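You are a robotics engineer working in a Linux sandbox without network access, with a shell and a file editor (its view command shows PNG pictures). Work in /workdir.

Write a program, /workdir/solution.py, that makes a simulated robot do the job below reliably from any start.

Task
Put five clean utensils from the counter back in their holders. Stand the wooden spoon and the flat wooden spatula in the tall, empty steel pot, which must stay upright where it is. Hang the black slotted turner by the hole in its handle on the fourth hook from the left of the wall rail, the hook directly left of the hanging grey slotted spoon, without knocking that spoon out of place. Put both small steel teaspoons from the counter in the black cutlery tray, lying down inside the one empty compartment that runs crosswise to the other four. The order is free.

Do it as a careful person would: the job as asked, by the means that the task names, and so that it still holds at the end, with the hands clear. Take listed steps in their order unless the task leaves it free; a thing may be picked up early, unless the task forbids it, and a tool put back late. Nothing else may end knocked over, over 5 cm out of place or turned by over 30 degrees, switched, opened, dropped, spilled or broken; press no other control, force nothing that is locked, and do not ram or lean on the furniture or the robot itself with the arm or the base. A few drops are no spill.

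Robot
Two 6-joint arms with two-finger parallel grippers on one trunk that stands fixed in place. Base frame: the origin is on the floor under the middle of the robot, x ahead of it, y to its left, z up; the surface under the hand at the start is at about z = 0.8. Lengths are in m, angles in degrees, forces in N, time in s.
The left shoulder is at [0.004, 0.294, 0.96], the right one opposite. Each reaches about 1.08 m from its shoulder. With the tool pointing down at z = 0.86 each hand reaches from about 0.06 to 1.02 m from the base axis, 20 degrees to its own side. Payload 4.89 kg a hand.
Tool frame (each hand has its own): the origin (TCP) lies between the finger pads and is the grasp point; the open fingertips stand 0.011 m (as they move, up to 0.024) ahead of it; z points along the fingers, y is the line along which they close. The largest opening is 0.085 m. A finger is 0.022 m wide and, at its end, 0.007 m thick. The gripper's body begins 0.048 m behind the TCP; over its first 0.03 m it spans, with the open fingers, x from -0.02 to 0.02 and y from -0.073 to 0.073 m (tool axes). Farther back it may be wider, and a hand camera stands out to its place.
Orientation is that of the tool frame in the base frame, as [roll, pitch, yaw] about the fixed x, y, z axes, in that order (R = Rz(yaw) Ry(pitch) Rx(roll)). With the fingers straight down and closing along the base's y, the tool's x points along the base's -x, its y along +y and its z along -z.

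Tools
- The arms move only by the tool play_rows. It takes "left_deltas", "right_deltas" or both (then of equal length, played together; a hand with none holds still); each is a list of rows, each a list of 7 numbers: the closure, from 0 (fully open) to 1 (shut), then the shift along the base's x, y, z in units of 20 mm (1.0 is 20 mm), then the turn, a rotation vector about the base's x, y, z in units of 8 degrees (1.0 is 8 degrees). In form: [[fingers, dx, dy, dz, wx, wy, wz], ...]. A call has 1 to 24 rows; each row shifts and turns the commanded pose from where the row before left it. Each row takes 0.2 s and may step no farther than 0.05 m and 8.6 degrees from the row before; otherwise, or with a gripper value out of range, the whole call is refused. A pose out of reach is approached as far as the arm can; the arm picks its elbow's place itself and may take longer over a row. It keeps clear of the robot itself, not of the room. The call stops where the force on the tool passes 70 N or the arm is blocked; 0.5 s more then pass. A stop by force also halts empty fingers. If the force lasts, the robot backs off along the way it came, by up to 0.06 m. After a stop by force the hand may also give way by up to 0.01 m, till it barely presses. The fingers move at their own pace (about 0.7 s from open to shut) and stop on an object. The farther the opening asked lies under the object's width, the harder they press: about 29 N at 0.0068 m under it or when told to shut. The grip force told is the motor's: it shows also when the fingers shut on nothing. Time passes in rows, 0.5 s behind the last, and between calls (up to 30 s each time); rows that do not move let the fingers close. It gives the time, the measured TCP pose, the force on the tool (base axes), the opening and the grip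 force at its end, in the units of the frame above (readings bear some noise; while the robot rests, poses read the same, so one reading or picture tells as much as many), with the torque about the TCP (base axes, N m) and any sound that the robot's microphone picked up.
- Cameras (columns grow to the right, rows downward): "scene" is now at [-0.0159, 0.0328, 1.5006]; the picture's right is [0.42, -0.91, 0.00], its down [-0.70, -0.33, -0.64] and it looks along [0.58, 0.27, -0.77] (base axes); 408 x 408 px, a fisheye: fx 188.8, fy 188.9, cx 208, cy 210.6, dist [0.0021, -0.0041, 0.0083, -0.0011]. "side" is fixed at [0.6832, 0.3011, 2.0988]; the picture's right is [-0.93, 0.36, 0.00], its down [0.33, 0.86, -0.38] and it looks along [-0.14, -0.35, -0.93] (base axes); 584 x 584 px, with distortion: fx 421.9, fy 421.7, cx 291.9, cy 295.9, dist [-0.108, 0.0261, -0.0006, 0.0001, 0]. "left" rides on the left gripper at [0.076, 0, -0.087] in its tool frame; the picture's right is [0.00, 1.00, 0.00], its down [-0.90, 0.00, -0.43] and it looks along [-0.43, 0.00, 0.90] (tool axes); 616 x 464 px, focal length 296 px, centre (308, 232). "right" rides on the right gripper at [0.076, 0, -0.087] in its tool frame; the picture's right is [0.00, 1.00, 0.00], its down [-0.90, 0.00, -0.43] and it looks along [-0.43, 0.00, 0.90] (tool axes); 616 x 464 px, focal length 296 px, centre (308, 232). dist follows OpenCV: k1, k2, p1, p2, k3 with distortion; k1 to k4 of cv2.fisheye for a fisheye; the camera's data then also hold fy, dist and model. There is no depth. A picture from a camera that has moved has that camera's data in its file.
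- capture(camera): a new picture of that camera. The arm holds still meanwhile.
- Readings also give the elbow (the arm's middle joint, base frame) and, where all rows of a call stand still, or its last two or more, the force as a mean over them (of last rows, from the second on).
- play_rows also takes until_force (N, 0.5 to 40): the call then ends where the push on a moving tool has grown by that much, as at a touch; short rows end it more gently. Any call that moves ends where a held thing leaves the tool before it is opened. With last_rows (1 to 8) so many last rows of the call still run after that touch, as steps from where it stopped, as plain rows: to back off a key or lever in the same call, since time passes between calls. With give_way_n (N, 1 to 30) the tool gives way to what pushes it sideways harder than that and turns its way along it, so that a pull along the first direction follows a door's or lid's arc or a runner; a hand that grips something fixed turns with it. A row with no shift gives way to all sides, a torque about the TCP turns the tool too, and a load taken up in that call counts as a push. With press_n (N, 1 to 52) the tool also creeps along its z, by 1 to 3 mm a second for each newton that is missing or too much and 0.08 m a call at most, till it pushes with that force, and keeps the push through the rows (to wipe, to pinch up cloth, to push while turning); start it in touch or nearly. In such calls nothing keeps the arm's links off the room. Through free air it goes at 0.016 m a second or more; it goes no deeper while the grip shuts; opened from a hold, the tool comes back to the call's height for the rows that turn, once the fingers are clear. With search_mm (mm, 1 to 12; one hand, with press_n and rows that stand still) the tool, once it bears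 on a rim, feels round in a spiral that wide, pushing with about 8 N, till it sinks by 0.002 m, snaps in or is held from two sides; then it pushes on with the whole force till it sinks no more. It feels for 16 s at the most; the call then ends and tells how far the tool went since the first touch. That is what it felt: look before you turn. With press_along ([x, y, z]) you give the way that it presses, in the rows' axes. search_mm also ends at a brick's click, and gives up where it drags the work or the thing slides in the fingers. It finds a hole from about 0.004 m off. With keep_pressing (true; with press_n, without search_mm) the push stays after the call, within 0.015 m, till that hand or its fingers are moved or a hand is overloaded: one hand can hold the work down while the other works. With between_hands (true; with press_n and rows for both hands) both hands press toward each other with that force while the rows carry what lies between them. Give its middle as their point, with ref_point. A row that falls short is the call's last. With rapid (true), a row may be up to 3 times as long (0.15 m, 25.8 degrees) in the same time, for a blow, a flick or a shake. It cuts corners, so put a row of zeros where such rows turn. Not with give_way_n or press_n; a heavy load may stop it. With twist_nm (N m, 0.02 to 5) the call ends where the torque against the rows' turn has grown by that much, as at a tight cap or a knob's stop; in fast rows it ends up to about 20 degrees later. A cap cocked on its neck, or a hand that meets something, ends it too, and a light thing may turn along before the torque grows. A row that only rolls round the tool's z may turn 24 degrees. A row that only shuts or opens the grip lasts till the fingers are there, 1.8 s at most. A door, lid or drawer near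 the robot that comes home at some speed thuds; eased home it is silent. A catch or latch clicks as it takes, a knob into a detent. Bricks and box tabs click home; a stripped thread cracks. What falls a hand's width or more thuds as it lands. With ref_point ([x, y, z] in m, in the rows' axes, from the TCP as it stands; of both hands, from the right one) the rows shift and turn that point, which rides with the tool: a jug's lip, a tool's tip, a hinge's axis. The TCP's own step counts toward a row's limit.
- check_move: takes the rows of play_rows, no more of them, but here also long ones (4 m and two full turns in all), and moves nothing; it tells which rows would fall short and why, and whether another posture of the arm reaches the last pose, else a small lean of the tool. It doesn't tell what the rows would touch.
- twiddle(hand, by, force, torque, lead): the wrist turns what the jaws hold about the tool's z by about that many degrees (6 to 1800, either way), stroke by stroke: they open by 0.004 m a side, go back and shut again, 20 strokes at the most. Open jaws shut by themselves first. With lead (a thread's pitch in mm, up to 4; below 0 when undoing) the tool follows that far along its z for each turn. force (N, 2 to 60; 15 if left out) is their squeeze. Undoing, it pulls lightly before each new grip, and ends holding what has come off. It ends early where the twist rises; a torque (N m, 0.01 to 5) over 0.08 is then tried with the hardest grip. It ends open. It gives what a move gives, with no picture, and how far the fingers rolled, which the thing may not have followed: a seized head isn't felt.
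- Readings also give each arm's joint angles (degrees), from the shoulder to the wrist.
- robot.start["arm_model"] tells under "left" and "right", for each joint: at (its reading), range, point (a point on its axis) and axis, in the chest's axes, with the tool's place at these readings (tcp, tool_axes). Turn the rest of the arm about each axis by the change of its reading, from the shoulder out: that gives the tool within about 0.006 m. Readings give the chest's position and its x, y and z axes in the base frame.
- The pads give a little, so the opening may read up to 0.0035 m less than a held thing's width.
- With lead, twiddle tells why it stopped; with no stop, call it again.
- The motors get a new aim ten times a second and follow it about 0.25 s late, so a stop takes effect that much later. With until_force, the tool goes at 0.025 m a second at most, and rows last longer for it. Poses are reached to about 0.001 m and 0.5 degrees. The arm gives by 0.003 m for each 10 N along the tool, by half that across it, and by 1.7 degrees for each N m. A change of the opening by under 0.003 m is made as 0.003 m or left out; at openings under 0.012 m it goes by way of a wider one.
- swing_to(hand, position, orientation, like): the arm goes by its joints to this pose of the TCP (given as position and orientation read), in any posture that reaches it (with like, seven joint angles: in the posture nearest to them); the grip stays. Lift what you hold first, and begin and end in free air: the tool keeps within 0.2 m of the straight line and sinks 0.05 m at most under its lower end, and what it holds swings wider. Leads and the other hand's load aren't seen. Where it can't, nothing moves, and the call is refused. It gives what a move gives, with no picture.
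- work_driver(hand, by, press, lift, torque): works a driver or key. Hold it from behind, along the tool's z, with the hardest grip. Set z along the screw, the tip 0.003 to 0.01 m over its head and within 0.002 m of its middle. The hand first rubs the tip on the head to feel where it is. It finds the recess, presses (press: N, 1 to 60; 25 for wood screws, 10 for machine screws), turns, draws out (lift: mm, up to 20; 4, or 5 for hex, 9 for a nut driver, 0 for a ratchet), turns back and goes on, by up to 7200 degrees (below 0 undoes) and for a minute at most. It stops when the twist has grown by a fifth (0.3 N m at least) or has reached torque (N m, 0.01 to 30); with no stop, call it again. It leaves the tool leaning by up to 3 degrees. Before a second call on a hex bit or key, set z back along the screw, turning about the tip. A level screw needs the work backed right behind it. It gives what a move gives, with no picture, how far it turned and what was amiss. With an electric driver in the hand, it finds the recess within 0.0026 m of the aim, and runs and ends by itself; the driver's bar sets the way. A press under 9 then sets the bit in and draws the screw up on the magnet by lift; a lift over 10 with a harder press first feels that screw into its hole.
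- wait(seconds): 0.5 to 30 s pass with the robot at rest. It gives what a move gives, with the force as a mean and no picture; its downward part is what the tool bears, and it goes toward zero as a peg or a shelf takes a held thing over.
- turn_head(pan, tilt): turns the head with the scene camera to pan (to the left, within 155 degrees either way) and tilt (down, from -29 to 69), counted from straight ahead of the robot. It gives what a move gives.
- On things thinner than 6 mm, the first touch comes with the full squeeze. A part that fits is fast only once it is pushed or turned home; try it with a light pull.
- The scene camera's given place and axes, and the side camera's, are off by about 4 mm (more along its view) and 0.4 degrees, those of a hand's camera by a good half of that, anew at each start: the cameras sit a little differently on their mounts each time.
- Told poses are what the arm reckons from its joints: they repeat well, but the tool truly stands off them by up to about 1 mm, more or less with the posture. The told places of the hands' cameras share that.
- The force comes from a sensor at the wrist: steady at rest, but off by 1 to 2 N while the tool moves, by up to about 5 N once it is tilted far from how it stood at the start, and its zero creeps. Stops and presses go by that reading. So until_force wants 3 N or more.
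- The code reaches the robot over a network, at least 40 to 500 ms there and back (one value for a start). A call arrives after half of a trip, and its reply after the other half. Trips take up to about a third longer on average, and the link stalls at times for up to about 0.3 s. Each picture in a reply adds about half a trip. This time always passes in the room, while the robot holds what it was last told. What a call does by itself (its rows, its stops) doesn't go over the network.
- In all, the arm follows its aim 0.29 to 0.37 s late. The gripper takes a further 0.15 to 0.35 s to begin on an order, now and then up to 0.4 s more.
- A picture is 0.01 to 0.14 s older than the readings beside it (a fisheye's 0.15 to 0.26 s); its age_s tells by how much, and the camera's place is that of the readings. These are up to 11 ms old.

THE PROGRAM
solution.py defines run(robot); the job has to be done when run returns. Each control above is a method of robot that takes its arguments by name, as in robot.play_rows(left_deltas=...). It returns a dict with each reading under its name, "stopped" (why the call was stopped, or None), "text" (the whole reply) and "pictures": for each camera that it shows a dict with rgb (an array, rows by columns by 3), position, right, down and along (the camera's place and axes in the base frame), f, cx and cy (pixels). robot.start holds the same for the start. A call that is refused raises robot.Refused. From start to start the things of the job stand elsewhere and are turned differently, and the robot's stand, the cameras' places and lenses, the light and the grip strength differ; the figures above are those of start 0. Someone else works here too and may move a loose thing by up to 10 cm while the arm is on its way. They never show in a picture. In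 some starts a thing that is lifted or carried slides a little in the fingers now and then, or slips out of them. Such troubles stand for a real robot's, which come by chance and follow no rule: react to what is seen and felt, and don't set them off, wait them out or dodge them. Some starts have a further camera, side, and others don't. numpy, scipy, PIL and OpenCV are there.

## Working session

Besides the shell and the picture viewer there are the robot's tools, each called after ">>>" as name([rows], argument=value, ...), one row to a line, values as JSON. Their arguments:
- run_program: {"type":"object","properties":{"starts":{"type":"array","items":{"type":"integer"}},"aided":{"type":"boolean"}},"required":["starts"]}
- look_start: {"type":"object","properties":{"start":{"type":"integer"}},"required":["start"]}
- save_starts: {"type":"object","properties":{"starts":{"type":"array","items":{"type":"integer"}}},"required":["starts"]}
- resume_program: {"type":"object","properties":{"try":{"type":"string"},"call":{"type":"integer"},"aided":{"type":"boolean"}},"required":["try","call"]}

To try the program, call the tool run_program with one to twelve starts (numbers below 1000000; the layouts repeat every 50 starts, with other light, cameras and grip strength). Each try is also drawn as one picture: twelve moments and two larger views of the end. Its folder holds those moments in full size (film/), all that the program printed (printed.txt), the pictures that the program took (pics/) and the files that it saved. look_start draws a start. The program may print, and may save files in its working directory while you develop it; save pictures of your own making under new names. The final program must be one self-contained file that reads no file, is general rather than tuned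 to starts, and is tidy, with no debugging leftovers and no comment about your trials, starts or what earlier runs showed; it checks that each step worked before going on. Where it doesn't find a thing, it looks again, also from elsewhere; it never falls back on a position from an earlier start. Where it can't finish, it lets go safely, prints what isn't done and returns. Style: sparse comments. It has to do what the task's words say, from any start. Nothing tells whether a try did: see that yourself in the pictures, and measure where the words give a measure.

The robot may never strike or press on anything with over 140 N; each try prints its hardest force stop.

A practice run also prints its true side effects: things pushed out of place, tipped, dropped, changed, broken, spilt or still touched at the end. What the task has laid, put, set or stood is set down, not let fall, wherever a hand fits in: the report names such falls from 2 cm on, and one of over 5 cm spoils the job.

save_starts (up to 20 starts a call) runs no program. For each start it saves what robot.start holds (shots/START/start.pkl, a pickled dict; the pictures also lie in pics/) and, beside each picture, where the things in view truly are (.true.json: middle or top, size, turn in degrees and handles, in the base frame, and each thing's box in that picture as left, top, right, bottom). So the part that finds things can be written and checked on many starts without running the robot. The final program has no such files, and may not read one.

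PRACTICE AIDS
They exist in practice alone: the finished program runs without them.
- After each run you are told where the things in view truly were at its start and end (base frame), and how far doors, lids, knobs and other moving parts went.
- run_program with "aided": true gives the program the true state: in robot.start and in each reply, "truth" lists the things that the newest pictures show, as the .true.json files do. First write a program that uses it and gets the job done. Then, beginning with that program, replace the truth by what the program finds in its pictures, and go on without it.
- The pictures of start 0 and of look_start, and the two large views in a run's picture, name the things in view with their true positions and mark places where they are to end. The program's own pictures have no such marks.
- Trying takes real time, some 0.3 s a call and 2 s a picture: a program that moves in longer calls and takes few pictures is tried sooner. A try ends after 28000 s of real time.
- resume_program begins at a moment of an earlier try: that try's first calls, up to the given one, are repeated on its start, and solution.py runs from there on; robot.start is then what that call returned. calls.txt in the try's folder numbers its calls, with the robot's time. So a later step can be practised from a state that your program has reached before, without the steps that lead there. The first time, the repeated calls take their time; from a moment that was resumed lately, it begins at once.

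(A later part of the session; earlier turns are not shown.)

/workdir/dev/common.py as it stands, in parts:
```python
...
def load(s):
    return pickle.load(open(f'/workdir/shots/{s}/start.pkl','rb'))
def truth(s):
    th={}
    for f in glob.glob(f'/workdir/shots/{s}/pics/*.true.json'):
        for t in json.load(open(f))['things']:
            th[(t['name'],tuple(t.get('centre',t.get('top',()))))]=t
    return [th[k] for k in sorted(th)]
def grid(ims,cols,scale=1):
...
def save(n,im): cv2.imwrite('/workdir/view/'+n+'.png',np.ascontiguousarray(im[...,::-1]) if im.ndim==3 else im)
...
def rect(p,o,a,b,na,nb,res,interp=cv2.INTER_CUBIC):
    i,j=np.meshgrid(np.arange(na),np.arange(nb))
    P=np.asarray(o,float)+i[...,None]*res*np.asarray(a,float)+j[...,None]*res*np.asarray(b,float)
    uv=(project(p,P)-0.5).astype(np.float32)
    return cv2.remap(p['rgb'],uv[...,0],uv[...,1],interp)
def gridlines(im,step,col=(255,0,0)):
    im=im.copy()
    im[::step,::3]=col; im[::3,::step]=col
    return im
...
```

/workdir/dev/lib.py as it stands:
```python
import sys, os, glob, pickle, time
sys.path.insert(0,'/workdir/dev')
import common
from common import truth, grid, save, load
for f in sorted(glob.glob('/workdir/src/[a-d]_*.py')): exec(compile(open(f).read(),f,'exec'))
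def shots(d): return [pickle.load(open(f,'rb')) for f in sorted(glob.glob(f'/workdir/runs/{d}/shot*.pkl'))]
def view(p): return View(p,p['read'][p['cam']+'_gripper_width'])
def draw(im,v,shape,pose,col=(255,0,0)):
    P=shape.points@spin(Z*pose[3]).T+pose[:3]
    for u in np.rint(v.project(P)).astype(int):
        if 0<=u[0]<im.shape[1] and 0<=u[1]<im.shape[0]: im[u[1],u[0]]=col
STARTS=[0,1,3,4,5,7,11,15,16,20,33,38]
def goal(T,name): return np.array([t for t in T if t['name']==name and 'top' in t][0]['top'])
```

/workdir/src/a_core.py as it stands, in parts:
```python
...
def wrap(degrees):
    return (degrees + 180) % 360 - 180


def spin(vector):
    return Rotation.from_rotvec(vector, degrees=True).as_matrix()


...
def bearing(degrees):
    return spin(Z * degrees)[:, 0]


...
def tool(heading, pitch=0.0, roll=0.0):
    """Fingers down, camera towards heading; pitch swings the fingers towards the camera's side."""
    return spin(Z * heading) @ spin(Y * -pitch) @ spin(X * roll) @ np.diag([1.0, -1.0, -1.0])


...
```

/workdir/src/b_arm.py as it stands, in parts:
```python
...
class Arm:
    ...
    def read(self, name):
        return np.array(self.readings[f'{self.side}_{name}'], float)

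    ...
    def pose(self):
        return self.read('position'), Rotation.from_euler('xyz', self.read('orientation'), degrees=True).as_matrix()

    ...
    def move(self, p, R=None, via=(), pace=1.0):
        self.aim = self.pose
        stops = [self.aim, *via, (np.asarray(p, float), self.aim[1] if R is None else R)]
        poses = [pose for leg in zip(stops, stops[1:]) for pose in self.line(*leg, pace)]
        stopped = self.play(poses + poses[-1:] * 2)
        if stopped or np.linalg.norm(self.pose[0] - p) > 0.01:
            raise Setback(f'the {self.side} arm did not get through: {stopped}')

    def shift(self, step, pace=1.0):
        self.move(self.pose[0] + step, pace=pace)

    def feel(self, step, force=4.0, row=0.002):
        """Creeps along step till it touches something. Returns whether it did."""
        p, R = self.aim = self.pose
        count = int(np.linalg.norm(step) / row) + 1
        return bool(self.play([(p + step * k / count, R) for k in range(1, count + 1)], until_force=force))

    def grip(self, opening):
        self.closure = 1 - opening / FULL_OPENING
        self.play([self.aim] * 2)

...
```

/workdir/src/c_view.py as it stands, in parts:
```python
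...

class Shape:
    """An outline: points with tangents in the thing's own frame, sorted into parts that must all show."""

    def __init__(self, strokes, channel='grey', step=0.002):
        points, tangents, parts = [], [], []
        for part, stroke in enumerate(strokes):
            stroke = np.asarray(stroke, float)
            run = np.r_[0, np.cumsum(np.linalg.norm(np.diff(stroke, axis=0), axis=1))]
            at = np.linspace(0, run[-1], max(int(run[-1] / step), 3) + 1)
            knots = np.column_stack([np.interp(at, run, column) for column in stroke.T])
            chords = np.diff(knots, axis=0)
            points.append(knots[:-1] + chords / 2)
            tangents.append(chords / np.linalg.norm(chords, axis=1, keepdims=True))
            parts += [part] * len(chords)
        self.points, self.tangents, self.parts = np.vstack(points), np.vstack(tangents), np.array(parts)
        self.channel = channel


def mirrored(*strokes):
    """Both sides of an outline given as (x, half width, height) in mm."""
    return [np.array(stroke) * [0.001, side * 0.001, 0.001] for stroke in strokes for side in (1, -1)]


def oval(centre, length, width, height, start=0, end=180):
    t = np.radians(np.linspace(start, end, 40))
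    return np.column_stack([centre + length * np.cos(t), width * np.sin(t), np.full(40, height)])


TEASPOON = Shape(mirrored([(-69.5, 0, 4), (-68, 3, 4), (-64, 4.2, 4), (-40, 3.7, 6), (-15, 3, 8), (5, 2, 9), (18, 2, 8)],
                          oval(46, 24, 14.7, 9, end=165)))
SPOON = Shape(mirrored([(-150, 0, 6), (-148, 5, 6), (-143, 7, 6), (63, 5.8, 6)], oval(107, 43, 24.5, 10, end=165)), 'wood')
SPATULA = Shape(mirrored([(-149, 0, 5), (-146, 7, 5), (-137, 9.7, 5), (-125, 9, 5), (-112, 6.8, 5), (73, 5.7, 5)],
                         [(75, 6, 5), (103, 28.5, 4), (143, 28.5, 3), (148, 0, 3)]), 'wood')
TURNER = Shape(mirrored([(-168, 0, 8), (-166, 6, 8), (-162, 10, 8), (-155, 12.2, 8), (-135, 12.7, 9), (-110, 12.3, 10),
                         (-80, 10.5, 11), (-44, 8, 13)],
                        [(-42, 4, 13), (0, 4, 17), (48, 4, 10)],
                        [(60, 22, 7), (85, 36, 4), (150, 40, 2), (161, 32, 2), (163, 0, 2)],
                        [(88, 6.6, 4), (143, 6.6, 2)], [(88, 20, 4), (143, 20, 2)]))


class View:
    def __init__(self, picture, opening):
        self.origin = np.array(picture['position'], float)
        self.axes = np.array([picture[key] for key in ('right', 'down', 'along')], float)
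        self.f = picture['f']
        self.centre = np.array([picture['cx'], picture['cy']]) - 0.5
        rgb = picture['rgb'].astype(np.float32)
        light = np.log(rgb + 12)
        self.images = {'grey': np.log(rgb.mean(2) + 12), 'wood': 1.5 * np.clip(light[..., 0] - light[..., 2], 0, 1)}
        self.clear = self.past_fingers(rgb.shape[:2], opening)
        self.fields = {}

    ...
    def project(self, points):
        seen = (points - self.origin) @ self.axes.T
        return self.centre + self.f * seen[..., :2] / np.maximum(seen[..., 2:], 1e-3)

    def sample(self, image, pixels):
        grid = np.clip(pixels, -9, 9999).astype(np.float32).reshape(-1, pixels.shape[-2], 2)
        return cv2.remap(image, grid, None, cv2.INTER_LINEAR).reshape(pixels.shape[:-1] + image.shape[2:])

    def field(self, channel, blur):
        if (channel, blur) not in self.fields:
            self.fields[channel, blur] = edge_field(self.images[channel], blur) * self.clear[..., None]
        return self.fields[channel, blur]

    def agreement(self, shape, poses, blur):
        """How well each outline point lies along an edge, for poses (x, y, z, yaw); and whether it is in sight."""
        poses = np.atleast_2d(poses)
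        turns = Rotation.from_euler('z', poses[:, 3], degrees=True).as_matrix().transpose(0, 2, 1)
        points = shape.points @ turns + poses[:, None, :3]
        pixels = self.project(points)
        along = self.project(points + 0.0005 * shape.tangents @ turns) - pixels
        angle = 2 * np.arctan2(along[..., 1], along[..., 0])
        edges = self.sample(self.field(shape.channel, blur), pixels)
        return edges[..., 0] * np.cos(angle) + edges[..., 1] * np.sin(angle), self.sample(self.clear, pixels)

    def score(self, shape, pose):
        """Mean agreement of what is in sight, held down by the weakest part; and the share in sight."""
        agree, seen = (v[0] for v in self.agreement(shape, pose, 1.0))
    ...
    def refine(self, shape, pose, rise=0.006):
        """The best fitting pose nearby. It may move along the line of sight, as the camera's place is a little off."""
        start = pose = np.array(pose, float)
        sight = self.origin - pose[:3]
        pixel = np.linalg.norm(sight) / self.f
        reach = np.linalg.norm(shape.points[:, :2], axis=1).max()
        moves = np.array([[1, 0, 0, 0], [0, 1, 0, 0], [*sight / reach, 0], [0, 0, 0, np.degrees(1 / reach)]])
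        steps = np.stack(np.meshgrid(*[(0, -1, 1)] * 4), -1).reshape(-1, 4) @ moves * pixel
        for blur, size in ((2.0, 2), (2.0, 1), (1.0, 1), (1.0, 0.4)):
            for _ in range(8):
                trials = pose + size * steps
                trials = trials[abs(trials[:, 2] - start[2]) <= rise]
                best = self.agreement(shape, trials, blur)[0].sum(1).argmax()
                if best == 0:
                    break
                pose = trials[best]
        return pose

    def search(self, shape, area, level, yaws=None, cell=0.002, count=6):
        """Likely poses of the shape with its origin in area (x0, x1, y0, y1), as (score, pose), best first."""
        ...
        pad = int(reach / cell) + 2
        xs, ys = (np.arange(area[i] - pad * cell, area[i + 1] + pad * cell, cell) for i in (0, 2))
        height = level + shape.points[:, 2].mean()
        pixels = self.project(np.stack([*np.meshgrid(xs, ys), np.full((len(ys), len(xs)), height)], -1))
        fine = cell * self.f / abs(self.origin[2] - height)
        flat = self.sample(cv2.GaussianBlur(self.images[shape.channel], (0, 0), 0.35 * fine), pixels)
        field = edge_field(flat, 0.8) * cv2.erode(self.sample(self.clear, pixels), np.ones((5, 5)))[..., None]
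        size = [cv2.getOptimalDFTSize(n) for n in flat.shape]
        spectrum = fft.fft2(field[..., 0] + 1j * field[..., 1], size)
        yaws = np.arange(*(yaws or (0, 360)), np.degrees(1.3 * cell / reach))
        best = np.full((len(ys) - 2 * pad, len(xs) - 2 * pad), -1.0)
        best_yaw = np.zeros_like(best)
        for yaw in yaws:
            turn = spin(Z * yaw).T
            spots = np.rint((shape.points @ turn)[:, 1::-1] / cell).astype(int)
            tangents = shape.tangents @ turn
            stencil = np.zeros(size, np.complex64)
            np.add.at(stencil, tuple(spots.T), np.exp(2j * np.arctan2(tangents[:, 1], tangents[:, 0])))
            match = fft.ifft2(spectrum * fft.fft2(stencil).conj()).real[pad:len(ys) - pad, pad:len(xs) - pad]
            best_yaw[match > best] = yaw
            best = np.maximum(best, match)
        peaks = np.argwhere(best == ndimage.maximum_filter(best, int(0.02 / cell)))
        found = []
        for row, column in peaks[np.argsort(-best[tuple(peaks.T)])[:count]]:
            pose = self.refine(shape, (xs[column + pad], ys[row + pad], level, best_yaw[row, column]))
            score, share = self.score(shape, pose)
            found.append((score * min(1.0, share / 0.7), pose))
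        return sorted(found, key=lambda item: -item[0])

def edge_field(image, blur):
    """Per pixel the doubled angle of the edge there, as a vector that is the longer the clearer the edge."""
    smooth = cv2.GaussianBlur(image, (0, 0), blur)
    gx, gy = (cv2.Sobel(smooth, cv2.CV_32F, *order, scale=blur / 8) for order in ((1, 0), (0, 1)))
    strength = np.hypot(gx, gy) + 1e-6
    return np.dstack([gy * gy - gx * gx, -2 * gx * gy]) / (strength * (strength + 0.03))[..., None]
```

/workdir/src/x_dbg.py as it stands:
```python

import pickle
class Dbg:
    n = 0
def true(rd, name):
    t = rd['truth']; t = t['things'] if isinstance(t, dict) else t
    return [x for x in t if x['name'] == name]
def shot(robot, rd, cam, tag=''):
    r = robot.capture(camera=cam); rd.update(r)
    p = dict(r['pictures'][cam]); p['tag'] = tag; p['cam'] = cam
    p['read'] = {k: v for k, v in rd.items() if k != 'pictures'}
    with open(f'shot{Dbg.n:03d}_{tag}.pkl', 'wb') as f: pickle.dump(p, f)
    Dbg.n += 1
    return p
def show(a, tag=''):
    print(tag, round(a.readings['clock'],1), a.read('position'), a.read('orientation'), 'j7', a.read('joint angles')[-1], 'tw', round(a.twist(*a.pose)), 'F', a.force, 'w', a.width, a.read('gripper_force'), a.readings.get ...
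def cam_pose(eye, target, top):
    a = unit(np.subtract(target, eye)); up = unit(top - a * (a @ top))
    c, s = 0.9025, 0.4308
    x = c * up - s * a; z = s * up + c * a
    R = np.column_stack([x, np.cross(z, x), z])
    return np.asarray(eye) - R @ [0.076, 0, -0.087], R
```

View /workdir/view/a.png

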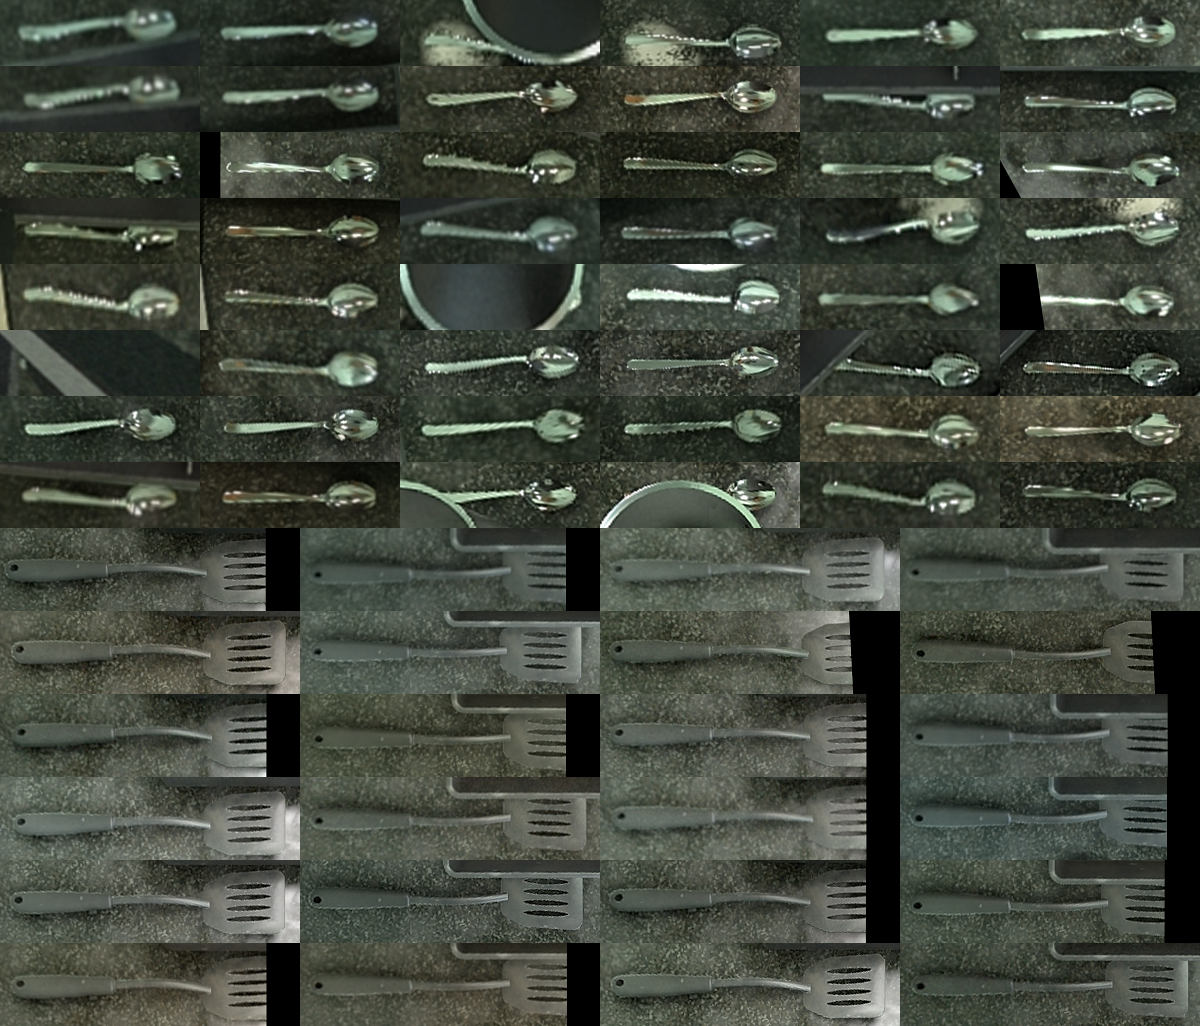

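```bash
cd /workdir/src; cat > e4.py <<'E'

def run(robot):
    rd = dict(robot.start)
    L, a = Arm(robot, rd, 'left'), Arm(robot, rd, 'right')
    spoons = true(rd, 'teaspoon'); tray = np.array(true(rd, 'cutlery tray')[0]['top'])
    pot = np.array(true(rd, 'oil pot')[0]['top'])
    woods = [true(rd, n)[0] for n in ('wooden spatula', 'wooden spoon')]
    L.move([0.45, 0.45, 1.25], tool(180))
    def pick(t, back, opening):
        c = np.array(t['centre']); yaw = t['yaw']
        g = c - back * bearing(yaw); g[2] = 0.8
        a.closure = 1 - opening / 0.085
        a.move(g + Z * 0.2, tool(yaw), via=[(np.r_[a.pose[0][:2], 1.15], a.pose[1])]); a.move(g + Z * 0.031, pace=0.5)
        a.feel(-Z * 0.015); a.shift(Z * 0.002); a.grip(0); show(a, 'grip'); a.shift(Z * 0.2, pace=0.5)
    t = min(spoons, key=lambda t: t['centre'][1])
    pick(t, 0.019, 0.03)
    a.move([0.45, -0.05, 1.1], tool(180))
    L.move(*cam_pose([0.45, 0.13, 1.08], [0.45, -0.05, 1.08], -Z)); shot(robot, rd, 'left', 'tea')
    L.move([0.45, 0.45, 1.25], tool(180))
    a.move(tray + [-0.028, 0, 0.08], tool(185)); a.move(tray + [-0.028, 0, 0.032], pace=0.5); a.grip(0.016); a.shift(Z * 0.2)
    for t, phi, lean, path in zip(woods, (45, 25), (37, 35), ([(-0.01, 0.15), (-0.042, 0.012)], [(-0.03, 0.15), (-0.044, 0.03)])):
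        pick(t, 0.055, 0.04)
        a.move([0.45, -0.05, 1.1], tool(180))
        L.move(*cam_pose([0.4, 0.2, 1.08], [0.4, -0.05, 1.08], -Z)); shot(robot, rd, 'left', 'side')
        L.move([0.45, 0.45, 1.25], tool(180))
        foot = np.array([0.205, 0, 0.02])
        R = tool(180 + phi, -(90 - lean))
        at = lambda s, z: pot + bearing(phi) * s + Z * z - R @ foot
        a.move(at(*path[0]), R, via=[(a.pose[0] + Z * 0.1, a.pose[1])])
        L.move(*cam_pose(pot + 0.24 * bearing(phi + 80) + Z * 0.38, pot + Z * 0.14, -Z)); shot(robot, rd, 'left', 'over')
        a.move(at(*path[1]), pace=0.3); show(a, 'in')
        a.feel(-Z * 0.03, 3); show(a, 'down'); shot(robot, rd, 'left', 'down')
        a.grip(0.018); a.grip(0.04)
        a.shift(-R[:, 2] * 0.1, pace=0.5); shot(robot, rd, 'left', 'after'); print([(x['centre'],x['tilt'],x['yaw'],x['foot_top_z']) for n in ('wooden spatula','wooden spoon') for x in true(rd, n)])
        L.move([0.45, 0.45, 1.25], tool(180))
E
cat a_core.py b_arm.py x_dbg.py e4.py > ../solution.py
```

```text
(no output)
```

>>> run_program(starts=[0], aided=true)

```text
start 0: the program ran to its end; ended at 138 s after 57 calls; force stops 0; side effects: none; picture: runs/012_start0/film.png
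truly, at the start (base frame, m): wooden spoon middle [0.32, 0.12, 0.808], turned -90.0 degrees; oil pot top [0.511, 0.197, 0.804], turned -5.0 degrees; wooden spatula middle [0.24, 0.12, 0.806], turned -90.0 degrees; turner middle [0.54, -0.01, 0.81], turned -180.0 degrees; fourth utensil rail hook top [0.887, -0.057, 1.405], turned -90.0 degrees; teaspoon middle [0.663, 0.157, 0.807], turned 89.0 degrees; cutlery tray top [0.39, -0.092, 0.804], turned 0.0 degrees; teaspoon middle [0.584, -0.215, 0.807], turned -100.0 degrees; slotted spoon middle [0.888, -0.15, 1.247], turned 173.0 degrees
truly, at the end (base frame, m): wooden spoon middle [0.565, 0.193, 0.921], turned -170.0 degrees; oil pot top [0.51, 0.197, 0.804], turned -4.0 degrees; wooden spatula middle [0.538, 0.238, 0.915], turned -128.0 degrees; turner middle [0.54, -0.01, 0.81], turned -180.0 degrees; fourth utensil rail hook top [0.887, -0.057, 1.405], turned -90.0 degrees; teaspoon middle [0.663, 0.157, 0.807], turned 89.0 degrees; cutlery tray top [0.39, -0.092, 0.804], turned 0.0 degrees; teaspoon middle [0.343, -0.093, 0.811], turned -175.0 degrees; slotted spoon middle [0.888, -0.15, 1.247], turned 173.0 degrees; steel pot for used oil middle [0.51, 0.197, 0.858], turned -4.0 degrees; marinated drumstick middle [0.77, 0.184, 0.826], turned -89.0 degrees; pan support middle [0.632, 0.511, 0.912], turned -94.0 degrees; marinade bowl middle [0.815, 0.185, 0.832], turned -90.0 degrees; marinated drumstick middle [0.813, 0.184, 0.824], turned 92.0 degrees; right burner knob middle [0.511, 0.557, 0.858], turned to -0.0 degrees (shut 0.0, open 170.0); marinated drumstick middle [0.868, 0.184, 0.824], turned -87.0 degrees
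truly, parts that move: right burner knob turns from 0 (shut) to 170 (open) degrees: -0 at the start, -0 to -0 on the way, -0 at the end; top right unit drawer slides from 0 (shut) to 595 (open) mm: 0 at the start, 0 to 0 on the way, 0 at the end
grip 14.9 [ 0.5874 -0.1967  0.826 ] [ 180.     0.3 -100.1] j7 -70.5 tw 70 F [ 0.6 -0.3 -0.5] w 0.0077 28.6 
grip 49.5 [0.2397 0.1745 0.8248] [-1.799e+02  1.000e-01 -9.000e+01] j7 -29.2 tw 29 F [0.7 0.2 0. ] w 0.0123 28.6 
in 76.5 [0.5577 0.2432 0.9912] [ 179.9   52.6 -134.9] j7 -1.0 tw 1 F [ 1.4  1.7 -1.9] w 0.0123 28.9 
down 79.7 [0.5581 0.243  0.9705] [-179.8   53.  -134.7] j7 -1.2 tw 1 F [ 0.6  2.2 -1.3] w 0.0121 28.5 stopped in row 13 (right hand): the force on the tool changed by as much as was asked; the commanded pose now lies on the row's line, as far along as the tool got
[([0.545, 0.231, 0.914], 48, -135.0, [0.799, 1.029]), ([0.32, 0.12, 0.808], 0, -90.0, [0.8, 0.816])]
grip 99.5 [0.3205 0.1753 0.825 ] [179.8  -0.2 -90.1] j7 -35.4 tw 35 F [ 0.5 -0.1  0.5] w 0.0121 28.7 
in 126.2 [0.5627 0.2202 1.0133] [-179.8   54.8 -154.9] j7 13.6 tw -24 F [ 0.   1.7 -2.8] w 0.0121 28.4 
down 129.8 [0.5627 0.2202 0.9894] [-179.7   55.1 -154.8] j7 13.5 tw -23 F [ 0.1  1.  -3.3] w 0.0121 29.3 stopped in row 15 (right hand): the force on the tool changed by as much as was asked; the commanded pose now lies on the row's line, as far along as the tool got
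[([0.538, 0.238, 0.915], 49, -128.0, [0.797, 1.034]), ([0.565, 0.193, 0.921], 54, -170.0, [0.801, 1.041])]
```

```bash
cd /workdir/dev; cat > v3.py <<'E'
from lib import *
S=shots('012_start0')
ims=[]
def side(p,x0,n,res,h):
    P=np.array(p['read']['right_position'])
    return common.gridlines(common.rect(p,P+[x0,0,0.0],-X,-Z,n,h,res),int(0.01/res+.5))
ims.append(side(S[0],0.06,1200,0.000125,280))
ims.append(side(S[1],0.11,1200,0.00028571,130)); ims.append(side(S[5],0.11,1200,0.00028571,130))
ims=[(255*(i/255.)**0.7).astype(np.uint8) for i in ims]
b=grid([cv2.resize(S[i]['rgb'],(400,301),interpolation=cv2.INTER_AREA) for i in (2,3,4,6,7,8)],3)
save('a',np.vstack(ims+[b]))
E
python v3.py
```

```text
(no output)
```

View /workdir/view/a.png

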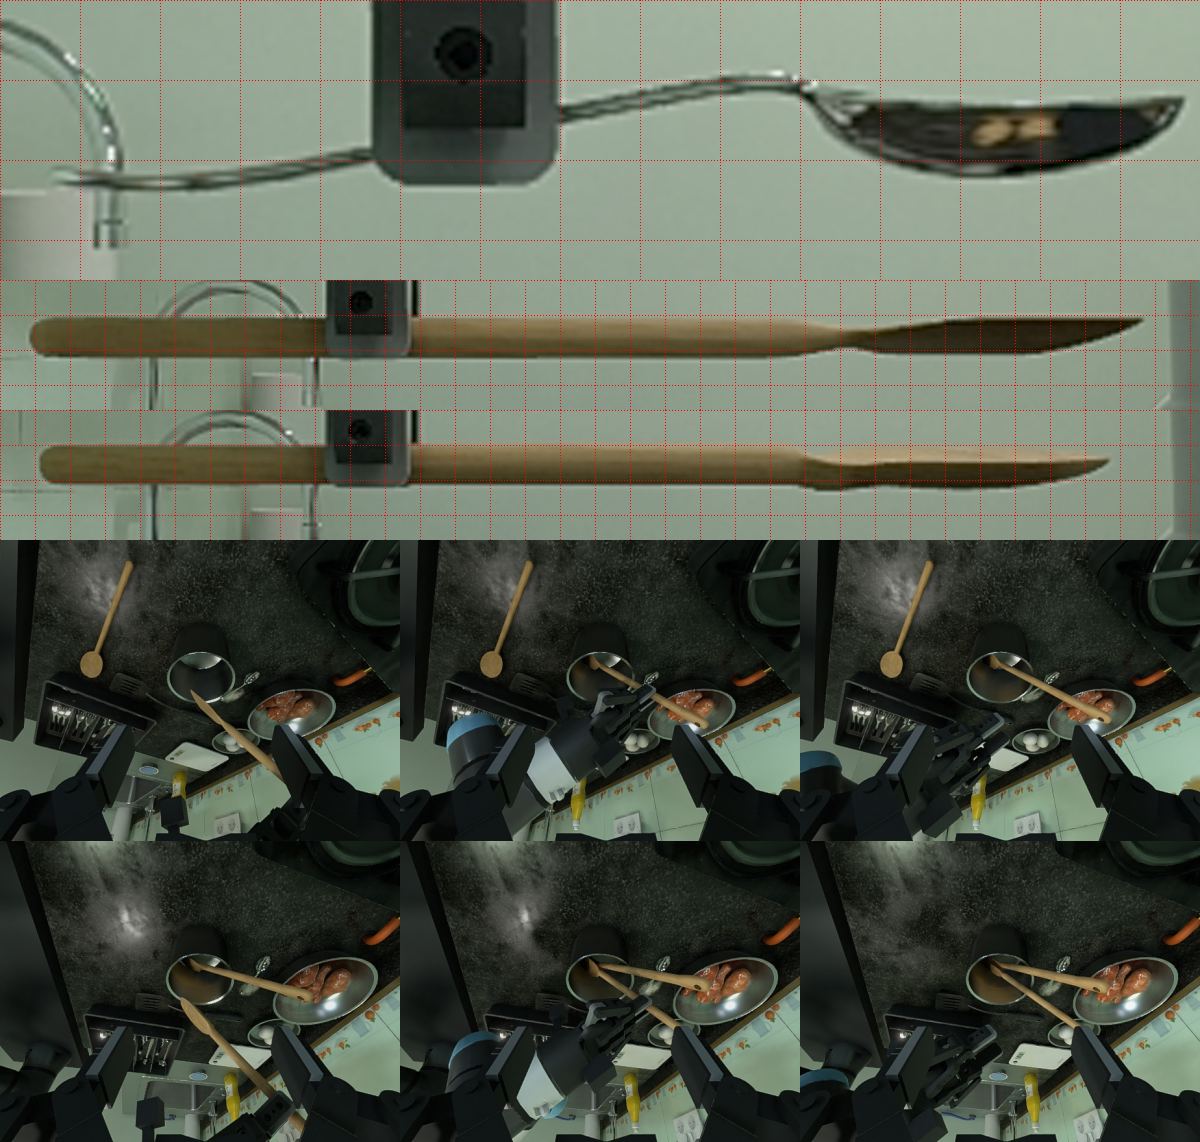

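```bash
cd /workdir
cd src; python - <<'E'
s=open('c_view.py').read()
i=s.index('class Shape'); j=s.index('class View')
s=s[:i]+'''class Shape:
    """An outline in the thing's own frame, in parts that must all show. The thing lies to the left of each stroke."""

    def __init__(self, strokes, channel='grey', brighter=0.0, step=0.002):
        points, tangents, parts = [], [], []
        for part, stroke in enumerate(strokes):
            stroke = np.asarray(stroke, float) / 1000
            run = np.r_[0, np.cumsum(np.linalg.norm(np.diff(stroke, axis=0), axis=1))]
            at = np.linspace(0, run[-1], max(int(run[-1] / step), 3) + 1)
            knots = np.column_stack([np.interp(at, run, column) for column in stroke.T])
            chords = np.diff(knots, axis=0)
            points.append(knots[:-1] + chords / 2)
            tangents.append(chords / np.linalg.norm(chords, axis=1, keepdims=True))
            parts += [part] * len(chords)
        self.points, self.tangents, self.parts = np.vstack(points), np.vstack(tangents), np.array(parts)
        self.reach = np.linalg.norm(self.points[:, :2], axis=1).max()
        self.channel, self.weights = channel, (brighter, 1 - brighter)


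def mirrored(*strokes):
    """Both sides of an outline given as (x, half width, height) in mm, from the handle's end on."""
    return [side for stroke in map(np.array, strokes) for side in (stroke * [1, -1, 1], stroke[::-1])]


def oval(centre, length, width, height, start=180, end=0):
    t = np.radians(np.linspace(start, end, 40))
    return np.column_stack([centre + length * np.cos(t), width * np.sin(t), np.full(40, height)])


TEASPOON = Shape(mirrored([(-70, 0, 1), (-68, 3.2, 1), (-60, 4.2, 1), (-40, 3.7, 3), (-15, 3, 7), (5, 2.2, 11), (20, 2.2, 13)],
                          oval(46, 24, 14.5, 10.5, 165)), brighter=0.6)
SPOON = Shape(mirrored([(-151, 0, 6), (-149, 5, 6), (-144, 7, 6), (64, 5.8, 6)], oval(108, 44, 24.5, 9, 165)), 'wood', 0.7)
SPATULA = Shape(mirrored([(-152, 0, 6), (-149, 7, 6), (-140, 9.7, 6), (-127, 9, 6), (-113, 6.8, 6), (74, 5.7, 6)],
                         [(76, 6, 5), (104, 28.5, 7), (145, 28.5, 10), (150, 0, 10)]), 'wood', 0.7)
TURNER = Shape(mirrored([(-168, 0, 8), (-166, 6, 8), (-162, 10, 8), (-155, 12.2, 8), (-135, 12.7, 9), (-110, 12.3, 10),
                         (-80, 10.5, 11), (-44, 8, 13)],
                        [(-42, 4, 13), (0, 4, 17), (48, 4, 10)],
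                        [(60, 22, 7), (85, 36, 4), (150, 40, 2), (161, 32, 2), (163, 0, 2)],
                        [(88, 4.5, 4), (143, 4.5, 2)], [(88, 8.7, 4), (143, 8.7, 2)],
                        [(88, 18, 4), (143, 18, 2)], [(88, 22, 4), (143, 22, 2)]))


'''+s[j:]
s=s.replace('''        angle = 2 * np.arctan2(along[..., 1], along[..., 0])
        edges = self.sample(self.field(shape.channel, blur), pixels)
        return edges[..., 0] * np.cos(angle) + edges[..., 1] * np.sin(angle), self.sample(self.clear, pixels)
''','''        edges = self.sample(self.field(shape.channel, blur), pixels)
        strength = np.linalg.norm(edges, axis=-1) + 1e-6
        cosine = (edges[..., 0] * along[..., 1] - edges[..., 1] * along[..., 0]) / strength / np.linalg.norm(along, axis=-1)
        return strength * (shape.weights[0] * cosine + shape.weights[1] * (2 * cosine ** 2 - 1)), self.sample(self.clear, pixels)
''')
s=s.replace('''        reach = np.linalg.norm(shape.points[:, :2], axis=1).max()
        moves = np.array([[1, 0, 0, 0], [0, 1, 0, 0], [*sight / reach, 0], [0, 0, 0, np.degrees(1 / reach)]])''','''        moves = np.array([[1, 0, 0, 0], [0, 1, 0, 0], [*sight / shape.reach / 2, 0], [0, 0, 0, np.degrees(1 / shape.reach)]])''')
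s=s.replace('''        reach = np.linalg.norm(shape.points[:, :2], axis=1).max()
        pad = int(reach / cell) + 2''','''        pad = int(shape.reach / cell) + 2''').replace("cell / reach","cell / shape.reach")
s=s.replace('''        spectrum = fft.fft2(field[..., 0] + 1j * field[..., 1], size)
''','''        field = field[..., 1] - 1j * field[..., 0]
        spectra = [fft.fft2(harmonic, size) for harmonic in (field, field * field / (abs(field) + 1e-6))]
''')
s=s.replace('''            stencil = np.zeros(size, np.complex64)
            np.add.at(stencil, tuple(spots.T), np.exp(2j * np.arctan2(tangents[:, 1], tangents[:, 0])))
            match = fft.ifft2(spectrum * fft.fft2(stencil).conj()).real[pad:len(ys) - pad, pad:len(xs) - pad]
''','''            total = 0
            for power, (weight, spectrum) in enumerate(zip(shape.weights, spectra), 1):
                if weight:
                    stencil = np.zeros(size, np.complex64)
                    np.add.at(stencil, tuple(spots.T), weight * (tangents[:, 0] + 1j * tangents[:, 1]) ** power)
                    total = total + spectrum * fft.fft2(stencil).conj()
            match = fft.ifft2(total).real[pad:len(ys) - pad, pad:len(xs) - pad]
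''')
s=s[:s.index('def edge_field')]+'''def edge_field(image, blur):
    """Per pixel the way to the brighter side, as a vector that is the longer, up to 1, the clearer the edge."""
    smooth = cv2.GaussianBlur(image, (0, 0), blur)
    slope = np.dstack([cv2.Sobel(smooth, cv2.CV_32F, *order, scale=blur / 8) for order in ((1, 0), (0, 1))])
    return slope / (np.linalg.norm(slope, axis=2, keepdims=True) + 0.03)

'''
s=s.replace("self.images = {'grey': np.log(rgb.mean(2) + 12), 'wood': 1.5 * np.clip(light[..., 0] - light[..., 2], 0, 1)}","self.images = {'grey': np.log(rgb.mean(2) + 12), 'wood': np.clip((rgb[..., 0] - rgb[..., 2]) / 60, 0, None)}").replace("        light = np.log(rgb + 12)\n","")
open('c_view.py','w').write(s)
E
cd ../dev; python v1.py teaspoon;  python v1.py "turner,wooden spoon,wooden spatula" | sort -k2,3 -s
```

```text
0 teaspoon [[0, 0.81, 0, 0.77], [0, 0, 0.53, 0]] [[3, 1, 4, 2], [7, 2, -1, 0]] false (0.46, 3, [0.5, -0.03, 0.8, -2.21]) 5
1 teaspoon [[0.66, 0, 0.68, 0], [0, 0, 0, 0.7]] [[1, -1, 0, 1], [4, -1, 2, 0]] false (0.5, 3, [0.52, 0.01, 0.8, 182.78]) 5
3 teaspoon [[0.68, 0, 0.67, 0.82], [0, 0, 0, 0.56]] [[7, 0, -5, 1], [4, 0, -5, 0]] false (0.51, 3, [0.51, -0.09, 0.8, 181.87]) 5
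4 teaspoon [[0.57, 0, 0.56, 0], [0, 0, 0, 0.63]] [[6, -3, -4, 0], [0, 0, -5, 1]] false (0.49, 1, [0.32, 0.08, 0.79, 269.15]) 4
5 teaspoon [[0.66, 0.71, 0.5, 0.72], [0, 0, 0, 0.62]] [[2, 0, 5, 0], [-1, 2, 5, 1]] false (0.59, 2, [0.77, 0.05, 0.79, 300.72]) 4
7 teaspoon [[0, 0.76, 0, 0.63], [0, 0, 0.55, 0]] [[5, 0, -6, 2], [3, -2, -5, 0]] false (0.52, 1, [0.46, 0.02, 0.8, 183.34]) 5
11 teaspoon [[0, 0, 0, 0.72], [0, 0, 0.75, 0]] [[2, -1, -3, 0], [1, 3, -5, 1]] false (0.51, 2, [0.7, 0.17, 0.8, 280.63]) 5
15 teaspoon [[0.65, 0, 0.67, 0], [0, 0, 0.78, 0.83]] [[-2, -3, -4, 0], [4, -1, -5, 1]] false (0.52, 3, [0.47, 0.02, 0.8, 183.31]) 5
16 teaspoon [[0.85, 0, 0.64, 0], [0, 0, 0, 0.79]] [[4, 0, -5, 0], [5, -3, -5, 1]] false (0.57, 2, [0.75, 0.16, 0.79, 244.23]) 6
20 teaspoon [[0.76, 0, 0.74, 0], [0, 0, 0.77, 0.81]] [[0, -2, 3, 0], [6, 3, -5, 0]] false (0.51, 3, [0.47, -0.03, 0.8, 179.49]) 5
33 teaspoon [[0.73, 0, 0.63, 0], [0, 0.73, 0, 0.59]] [[3, 2, -4, 0], [6, -2, -6, 3]] false (0.62, 3, [0.46, -0.09, 0.8, 182.61]) 5
38 teaspoon [[0.62, 0, 0, 0.65], [0, 0, 0, 0.69]] [[0, 2, -3, 0], [-1, -2, -3, 0]] false (0.5, 3, [0.51, -0.09, 0.8, 182.36]) 5
4 turner [[0.39, 0, 0.52, 0]] [[-2, -4, -4, 0]] false (0.3, 1, [0.32, -0.41, 0.8, 86.4]) 4
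16 turner [[0.44, 0, 0.58, 0.53]] [[-1, -2, -1, 0]] false (0.29, 1, [0.38, -0.04, 0.79, 3.84]) 4
0 turner [[0.48, 0, 0.58, 0.51]] [[3, -1, 1, 0]] false (0.37, 2, [0.77, 0.45, 0.8, 174.39]) 4
5 turner [[0.55, 0.62, 0.61, 0.54]] [[1, 3, 0, 0]] false (0.33, 3, [0.54, -0.23, 0.79, 267.31]) 5
11 turner [[0.56, 0, 0.58, 0.48]] [[-2, 2, -3, 1]] false (0.27, 3, [0.59, -0.3, 0.79, 88.53]) 5
38 turner [[0.56, 0.58, 0.58, 0.6]] [[-5, 2, -1, 0]] false (0.47, 2, [0.36, -0.07, 0.79, 0.69]) 5
1 turner [[0.57, 0, 0.59, 0.42]] [[0, -3, -4, 0]] false (0.39, 3, [0.59, -0.14, 0.81, 271.56]) 5
15 turner [[0.58, 0, 0.52, 0.48]] [[-3, -1, 3, 1]] false (0.37, 0, [0.54, 0.01, 0.8, 180.76]) 5
20 turner [[0.58, 0, 0.58, 0.53]] [[-2, -5, -2, 0]] false (0.33, 2, [0.77, 0.45, 0.79, 173.87]) 5
33 turner [[0.58, 0.61, 0.58, 0.55]] [[2, 1, -1, 0]] false (0.3, 3, [0.54, -0.08, 0.79, 180.29]) 5
3 turner [[0.59, 0.58, 0.56, 0.62]] [[3, 1, -6, 0]] false (0.44, 2, [0.36, -0.07, 0.79, 1.92]) 5
7 turner [[0.6, 0, 0.54, 0.45]] [[2, -4, -1, 0]] false (0.38, 3, [0.54, -0.14, 0.79, 265.4]) 5
0 wooden spatula [[0.89, 0.84, 0, 0]] [[4, 2, 0, 0]] false (0.69, 0, [0.33, 0.13, 0.79, 270.22]) 12
1 wooden spatula [[0.9, 0, 0, 0]] [[2, -1, -5, 0]] false (0.72, 0, [0.39, 0.27, 0.79, 271.44]) 14
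3 wooden spatula [[0.89, 0.87, 0, 0]] [[1, -2, -5, 0]] false (0.68, 0, [0.37, 0.13, 0.79, 267.19]) 13
4 wooden spatula [[0.89, 0.84, 0, 0]] [[2, -1, -4, 0]] false (0.66, 0, [0.32, 0.12, 0.79, 269.88]) 13
5 wooden spatula [[0.89, 0.87, 0, 0]] [[-2, -2, -3, 0]] false (0.71, 1, [0.32, 0.09, 0.79, 270.22]) 14
7 wooden spatula [[0.9, 0, 0, 0]] [[0, -1, -2, 0]] false (0.69, 0, [0.32, 0.17, 0.79, 270.0]) 14
11 wooden spatula [[0.91, 0, 0, 0]] [[0, 5, -6, 0]] false (0.69, 0, [0.42, 0.22, 0.79, 258.58]) 13
15 wooden spatula [[0.89, 0, 0, 0]] [[-3, -1, 1, 0]] false (0.69, 0, [0.32, 0.17, 0.79, 270.43]) 13
16 wooden spatula [[0.9, 0.88, 0, 0]] [[1, 0, -3, 0]] false (0.71, 0, [0.38, 0.15, 0.79, 265.97]) 12
20 wooden spatula [[0.89, 0, 0, 0]] [[0, -3, -2, 0]] false (0.7, 0, [0.35, 0.22, 0.79, 276.92]) 13
33 wooden spatula [[0.89, 0.86, 0, 0]] [[0, 3, -2, 0]] false (0.72, 1, [0.32, 0.08, 0.79, 270.48]) 14
38 wooden spatula [[0.9, 0.88, 0, 0]] [[1, -1, -6, 0]] false (0.71, 1, [0.37, 0.08, 0.79, 270.22]) 14
0 wooden spoon [[0.9, 0.87, 0, 0]] [[5, 0, 2, 0]] false (0.57, 0, [0.25, 0.12, 0.8, 270.66]) 8
1 wooden spoon [[0.9, 0, 0, 0]] [[2, -1, -2, 0]] false (0.65, 0, [0.29, 0.16, 0.81, 270.22]) 10
3 wooden spoon [[0.91, 0.88, 0, 0]] [[2, -3, -3, 0]] false (0.65, 0, [0.29, 0.07, 0.81, 269.65]) 9
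4 wooden spoon [[0.9, 0.9, 0, 0]] [[3, -3, -2, 0]] false (0.6, 0, [0.24, 0.12, 0.81, 270.33]) 9
5 wooden spoon [[0.91, 0.9, 0, 0]] [[-1, -3, 0, 0]] false (0.59, 0, [0.24, 0.07, 0.81, 270.22]) 9
7 wooden spoon [[0.91, 0, 0, 0]] [[1, -2, 0, 0]] false (0.58, 0, [0.24, 0.17, 0.8, 270.2]) 9
11 wooden spoon [[0.91, 0, 0.88, 0]] [[1, 3, -4, 1]] false (0.66, 0, [0.29, 0.12, 0.81, 270.11]) 9
15 wooden spoon [[0.9, 0, 0, 0]] [[-3, -2, 2, 0]] false (0.59, 0, [0.24, 0.17, 0.81, 270.88]) 9
16 wooden spoon [[0.91, 0.86, 0, 0]] [[2, -1, -1, 0]] false (0.66, 0, [0.29, 0.12, 0.81, 269.98]) 8
20 wooden spoon [[0.9, 0, 0, 0]] [[1, -2, 2, 0]] false (0.59, 0, [0.24, 0.21, 0.8, 79.67]) 9
33 wooden spoon [[0.92, 0.9, 0, 0]] [[1, 1, 0, 0]] false (0.58, 0, [0.24, 0.07, 0.81, 270.22]) 10
38 wooden spoon [[0.92, 0.89, 0, 0]] [[2, -2, -3, 0]] false (0.68, 0, [0.29, 0.07, 0.81, 269.99]) 9
```

```bash
cd /workdir/dev; cat > v4.py <<'E'
from lib import *
sh=TEASPOON
def feats(v,p):
    a,seen=(x[0] for x in v.agreement(sh,p,1.0)); parts=np.bincount(sh.parts,a)/np.maximum(np.bincount(sh.parts,seen),1)
    T=spin(Z*p[3]).T; out=np.cross(sh.tangents,Z)
    g=lambda P: v.sample(v.images['grey'],v.project(P@T+p[:3]))
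    i=g(sh.points*[1,.4,1]); o=np.array([g(sh.points+d*out) for d in (0.004,0.007,0.010)])
    c=np.tanh((i-o.max(0))/0.3); 
    oe=np.array([np.abs(a) for a in [o[1:]-o[:-1]]]).mean()
    cp=np.bincount(sh.parts,c)/np.bincount(sh.parts)
    return np.r_[parts,cp,oe,o.std(),seen.mean()]
R=[]
for s in STARTS:
    S=shots(f'008_start{s}')[:4]; T=truth(s); V=[view(p) for p in S]
    tray=goal(T,'cutlery tray'); ts=[t for t in T if t['name']=='teaspoon']
    for k,v in enumerate(V):
        c=v.origin
        for sc,p in v.search(sh,(max(c[0]-0.2,0.2),min(c[0]+0.35,0.8),c[1]-0.28,c[1]+0.28),0.8,cell=0.0015,count=25):
            if abs(p[0]-tray[0])<0.145 and abs(p[1]-tray[1]+0.138)<0.18: continue
            d=min(np.linalg.norm(p[:2]-t['centre'][:2])+abs(wrap(p[3]-t['yaw']))/500 for t in ts)
            R.append((d<0.02,s,k,sc,p,feats(v,p)))
pickle.dump(R,open('/tmp/R.pkl','wb'))
E
python v4.py; python - <<'E'
import pickle,numpy as np
np.set_printoptions(precision=2,suppress=True,linewidth=200)
R=pickle.load(open('/tmp/R.pkl','rb'))
T=sorted([r for r in R if r[0]],key=lambda r:r[3]); F=sorted([r for r in R if not r[0]],key=lambda r:-r[3])
for r in T[:14]: print('T',r[1],r[2],round(r[3],2),r[5])
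for r in F[:10]: print('F',r[1],r[2],round(r[3],2),r[5],r[4])
def test(name,f):
    t=np.array([f(r) for r in T]); g=np.sort([f(r) for r in F])[::-1]
    print(name,'true',np.percentile(t,[0,5,10,25,50]),'false',g[[0,1,3,10,30]])
test('score',lambda r:r[3])
test('fill',lambda r:r[5][4:8].mean())
test('fillmin',lambda r:r[5][4:8].min())
test('s+fill',lambda r:(2*r[3]+r[5][4:8].mean())/3)
test('s-oe',lambda r:r[3]-r[5][8])
test('s+fill-oe',lambda r:(2*r[3]+r[5][4:8].mean())/3-r[5][8])
E
```

```text
T 15 2 0.38 [0.69 0.78 0.2  0.11 0.83 0.9  0.05 0.04 0.2  0.63 1.  ]
T 5 1 0.45 [0.88 0.81 0.03 0.75 0.99 0.88 0.8  0.88 0.17 0.25 0.93]
T 5 2 0.5 [0.79 0.85 0.14 0.73 0.87 0.91 0.36 0.77 0.13 0.26 1.  ]
T 0 2 0.53 [0.39 0.63 0.71 0.82 0.23 0.71 0.92 0.98 0.17 0.47 1.  ]
T 0 2 0.53 [0.39 0.63 0.71 0.82 0.24 0.7  0.9  0.97 0.17 0.47 1.  ]
T 7 2 0.54 [ 0.9   0.9   0.81  0.15  1.    0.99  0.84 -0.25  0.13  0.42  1.  ]
T 7 2 0.55 [ 0.89  0.9   0.8   0.16  1.    0.99  0.74 -0.22  0.13  0.42  1.  ]
T 3 3 0.56 [0.84 0.82 0.23 0.88 0.94 0.98 0.8  0.89 0.13 0.22 1.  ]
T 4 2 0.56 [0.75 0.73 0.36 0.7  0.8  0.85 0.61 0.62 0.16 0.51 1.  ]
T 4 0 0.57 [0.85 0.85 0.3  0.69 0.88 0.89 0.62 0.73 0.13 0.18 1.  ]
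T 33 3 0.59 [0.8  0.76 0.34 0.87 0.96 0.96 0.88 0.93 0.12 0.24 1.  ]
T 38 0 0.62 [0.8  0.81 0.69 0.43 0.75 0.9  0.68 0.16 0.19 0.3  1.  ]
T 5 3 0.62 [0.83 0.82 0.4  0.79 0.87 0.97 0.72 0.93 0.14 0.28 1.  ]
T 33 2 0.63 [0.82 0.83 0.82 0.39 0.94 0.95 0.85 0.79 0.15 0.23 1.  ]
F 20 3 0.76 [ 0.77  0.85  0.41  0.2   0.63  0.96  0.05 -0.01  0.12  1.66  0.71] [  0.44  -0.04   0.8  184.18]
F 15 2 0.67 [ 0.8   0.72 -0.   -0.    0.93  0.91 -0.18 -0.07  0.16  2.15  0.62] [  0.42   0.12   0.8  168.25]
F 33 3 0.62 [ 0.81  0.85  0.63  0.4   0.87  0.93  0.11 -0.25  0.15  1.31  0.88] [  0.46  -0.09   0.8  182.61]
F 5 0 0.61 [ 0.72  0.73 -0.02 -0.    0.77  0.82 -0.19  0.1   0.14  0.44  0.59] [  0.54  -0.07   0.79 356.4 ]
F 33 2 0.6 [ 0.77  0.53 -0.01  0.7   0.88  0.46 -0.56 -0.06  0.22  0.49  0.73] [  0.77   0.04   0.79 304.48]
F 16 1 0.59 [ 0.88  0.82  0.38  0.07  0.96  0.62 -0.32  0.68  0.2   0.38  0.87] [  0.52  -0.04   0.79 355.79]
F 5 2 0.59 [ 0.76  0.53 -0.05  0.67  0.85  0.45 -0.48 -0.01  0.21  0.45  0.75] [  0.77   0.05   0.79 300.72]
F 7 2 0.58 [ 0.49  0.78  0.72 -0.07  0.4   0.8   0.01 -0.21  0.24  0.46  0.72] [ 0.76  0.32  0.79 61.46]
F 5 3 0.57 [ 0.83  0.84  0.57  0.29  0.86  0.92 -0.03 -0.32  0.14  1.33  0.88] [  0.46  -0.09   0.8  181.88]
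F 38 0 0.57 [ 0.61  0.59  0.49  0.07  0.13  0.12  0.54 -0.53  0.32  0.55  0.68] [ 0.52 -0.06  0.79  5.24]
score true [0.38 0.51 0.54 0.62 0.68] false [0.76 0.67 0.61 0.57 0.5 ]
fill true [0.46 0.63 0.71 0.77 0.87] false [0.96 0.95 0.94 0.76 0.68]
fillmin true [-0.25  0.08  0.23  0.59  0.75] false [0.93 0.91 0.89 0.44 0.3 ]
s+fill true [0.41 0.58 0.59 0.7  0.74] false [0.64 0.64 0.63 0.59 0.54]
s-oe true [0.18 0.36 0.39 0.45 0.55] false [0.63 0.51 0.47 0.39 0.34]
s+fill-oe true [0.21 0.42 0.44 0.52 0.59] false [0.52 0.47 0.45 0.43 0.37]
```

```bash
cd /workdir/dev; python - <<'E'
import pickle,numpy as np
np.set_printoptions(precision=2,suppress=True,linewidth=200)
R=pickle.load(open('/tmp/R.pkl','rb'))
T=[r for r in R if r[0]]; F=[r for r in R if not r[0]]
def f(r):
    x=r[5]; g=[(x[0]+x[1]+x[4]+x[5])/4,(x[2]+x[3]+x[6]+x[7])/4]
    return (2*min(g)+max(g))/3*min(1,x[10]/0.85)
print(np.sort([f(r) for r in T])[:20])
for r in sorted(F,key=lambda r:-f(r))[:10]: print('F',r[1],r[2],round(f(r),2),r[5],r[4])
E
```

```text
[0.33 0.56 0.57 0.6  0.61 0.61 0.62 0.64 0.68 0.68 0.69 0.71 0.71 0.71 0.72 0.73 0.74 0.74 0.76 0.76]
F 1 0 0.71 [0.69 0.74 0.39 0.32 0.94 0.98 0.89 0.99 0.18 0.24 1.  ] [ 0.29  0.25  0.8  90.65]
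F 38 0 0.7 [0.7  0.76 0.32 0.31 0.95 0.97 0.88 0.98 0.22 0.28 1.  ] [ 0.29  0.15  0.8  90.41]
F 16 0 0.7 [0.71 0.74 0.3  0.34 0.95 0.97 0.87 0.99 0.19 0.26 1.  ] [ 0.29  0.2   0.79 90.41]
F 3 0 0.69 [0.66 0.71 0.36 0.3  0.94 0.97 0.87 0.96 0.2  0.25 1.  ] [ 0.29  0.15  0.79 90.41]
F 11 0 0.69 [0.65 0.76 0.36 0.25 0.93 0.97 0.89 0.96 0.19 0.25 1.  ] [ 0.29  0.2   0.8  89.94]
F 4 0 0.68 [0.72 0.68 0.23 0.26 0.96 0.93 0.97 0.98 0.13 0.26 1.  ] [ 0.24  0.2   0.81 89.64]
F 0 0 0.67 [0.65 0.72 0.22 0.27 0.91 0.91 0.94 0.97 0.2  0.31 1.  ] [ 0.24  0.2   0.79 89.16]
F 5 0 0.66 [0.64 0.7  0.3  0.24 0.91 0.92 0.93 0.91 0.15 0.26 1.  ] [ 0.24  0.15  0.8  89.53]
F 16 2 0.66 [0.45 0.77 0.6  0.75 0.44 0.83 0.68 0.89 0.18 0.52 1.  ] [  0.75   0.16   0.79 244.23]
F 0 1 0.62 [0.83 0.76 0.24 0.4  0.99 0.64 0.77 0.71 0.14 0.39 0.97] [ 0.46 -0.03  0.8  -1.44]
```

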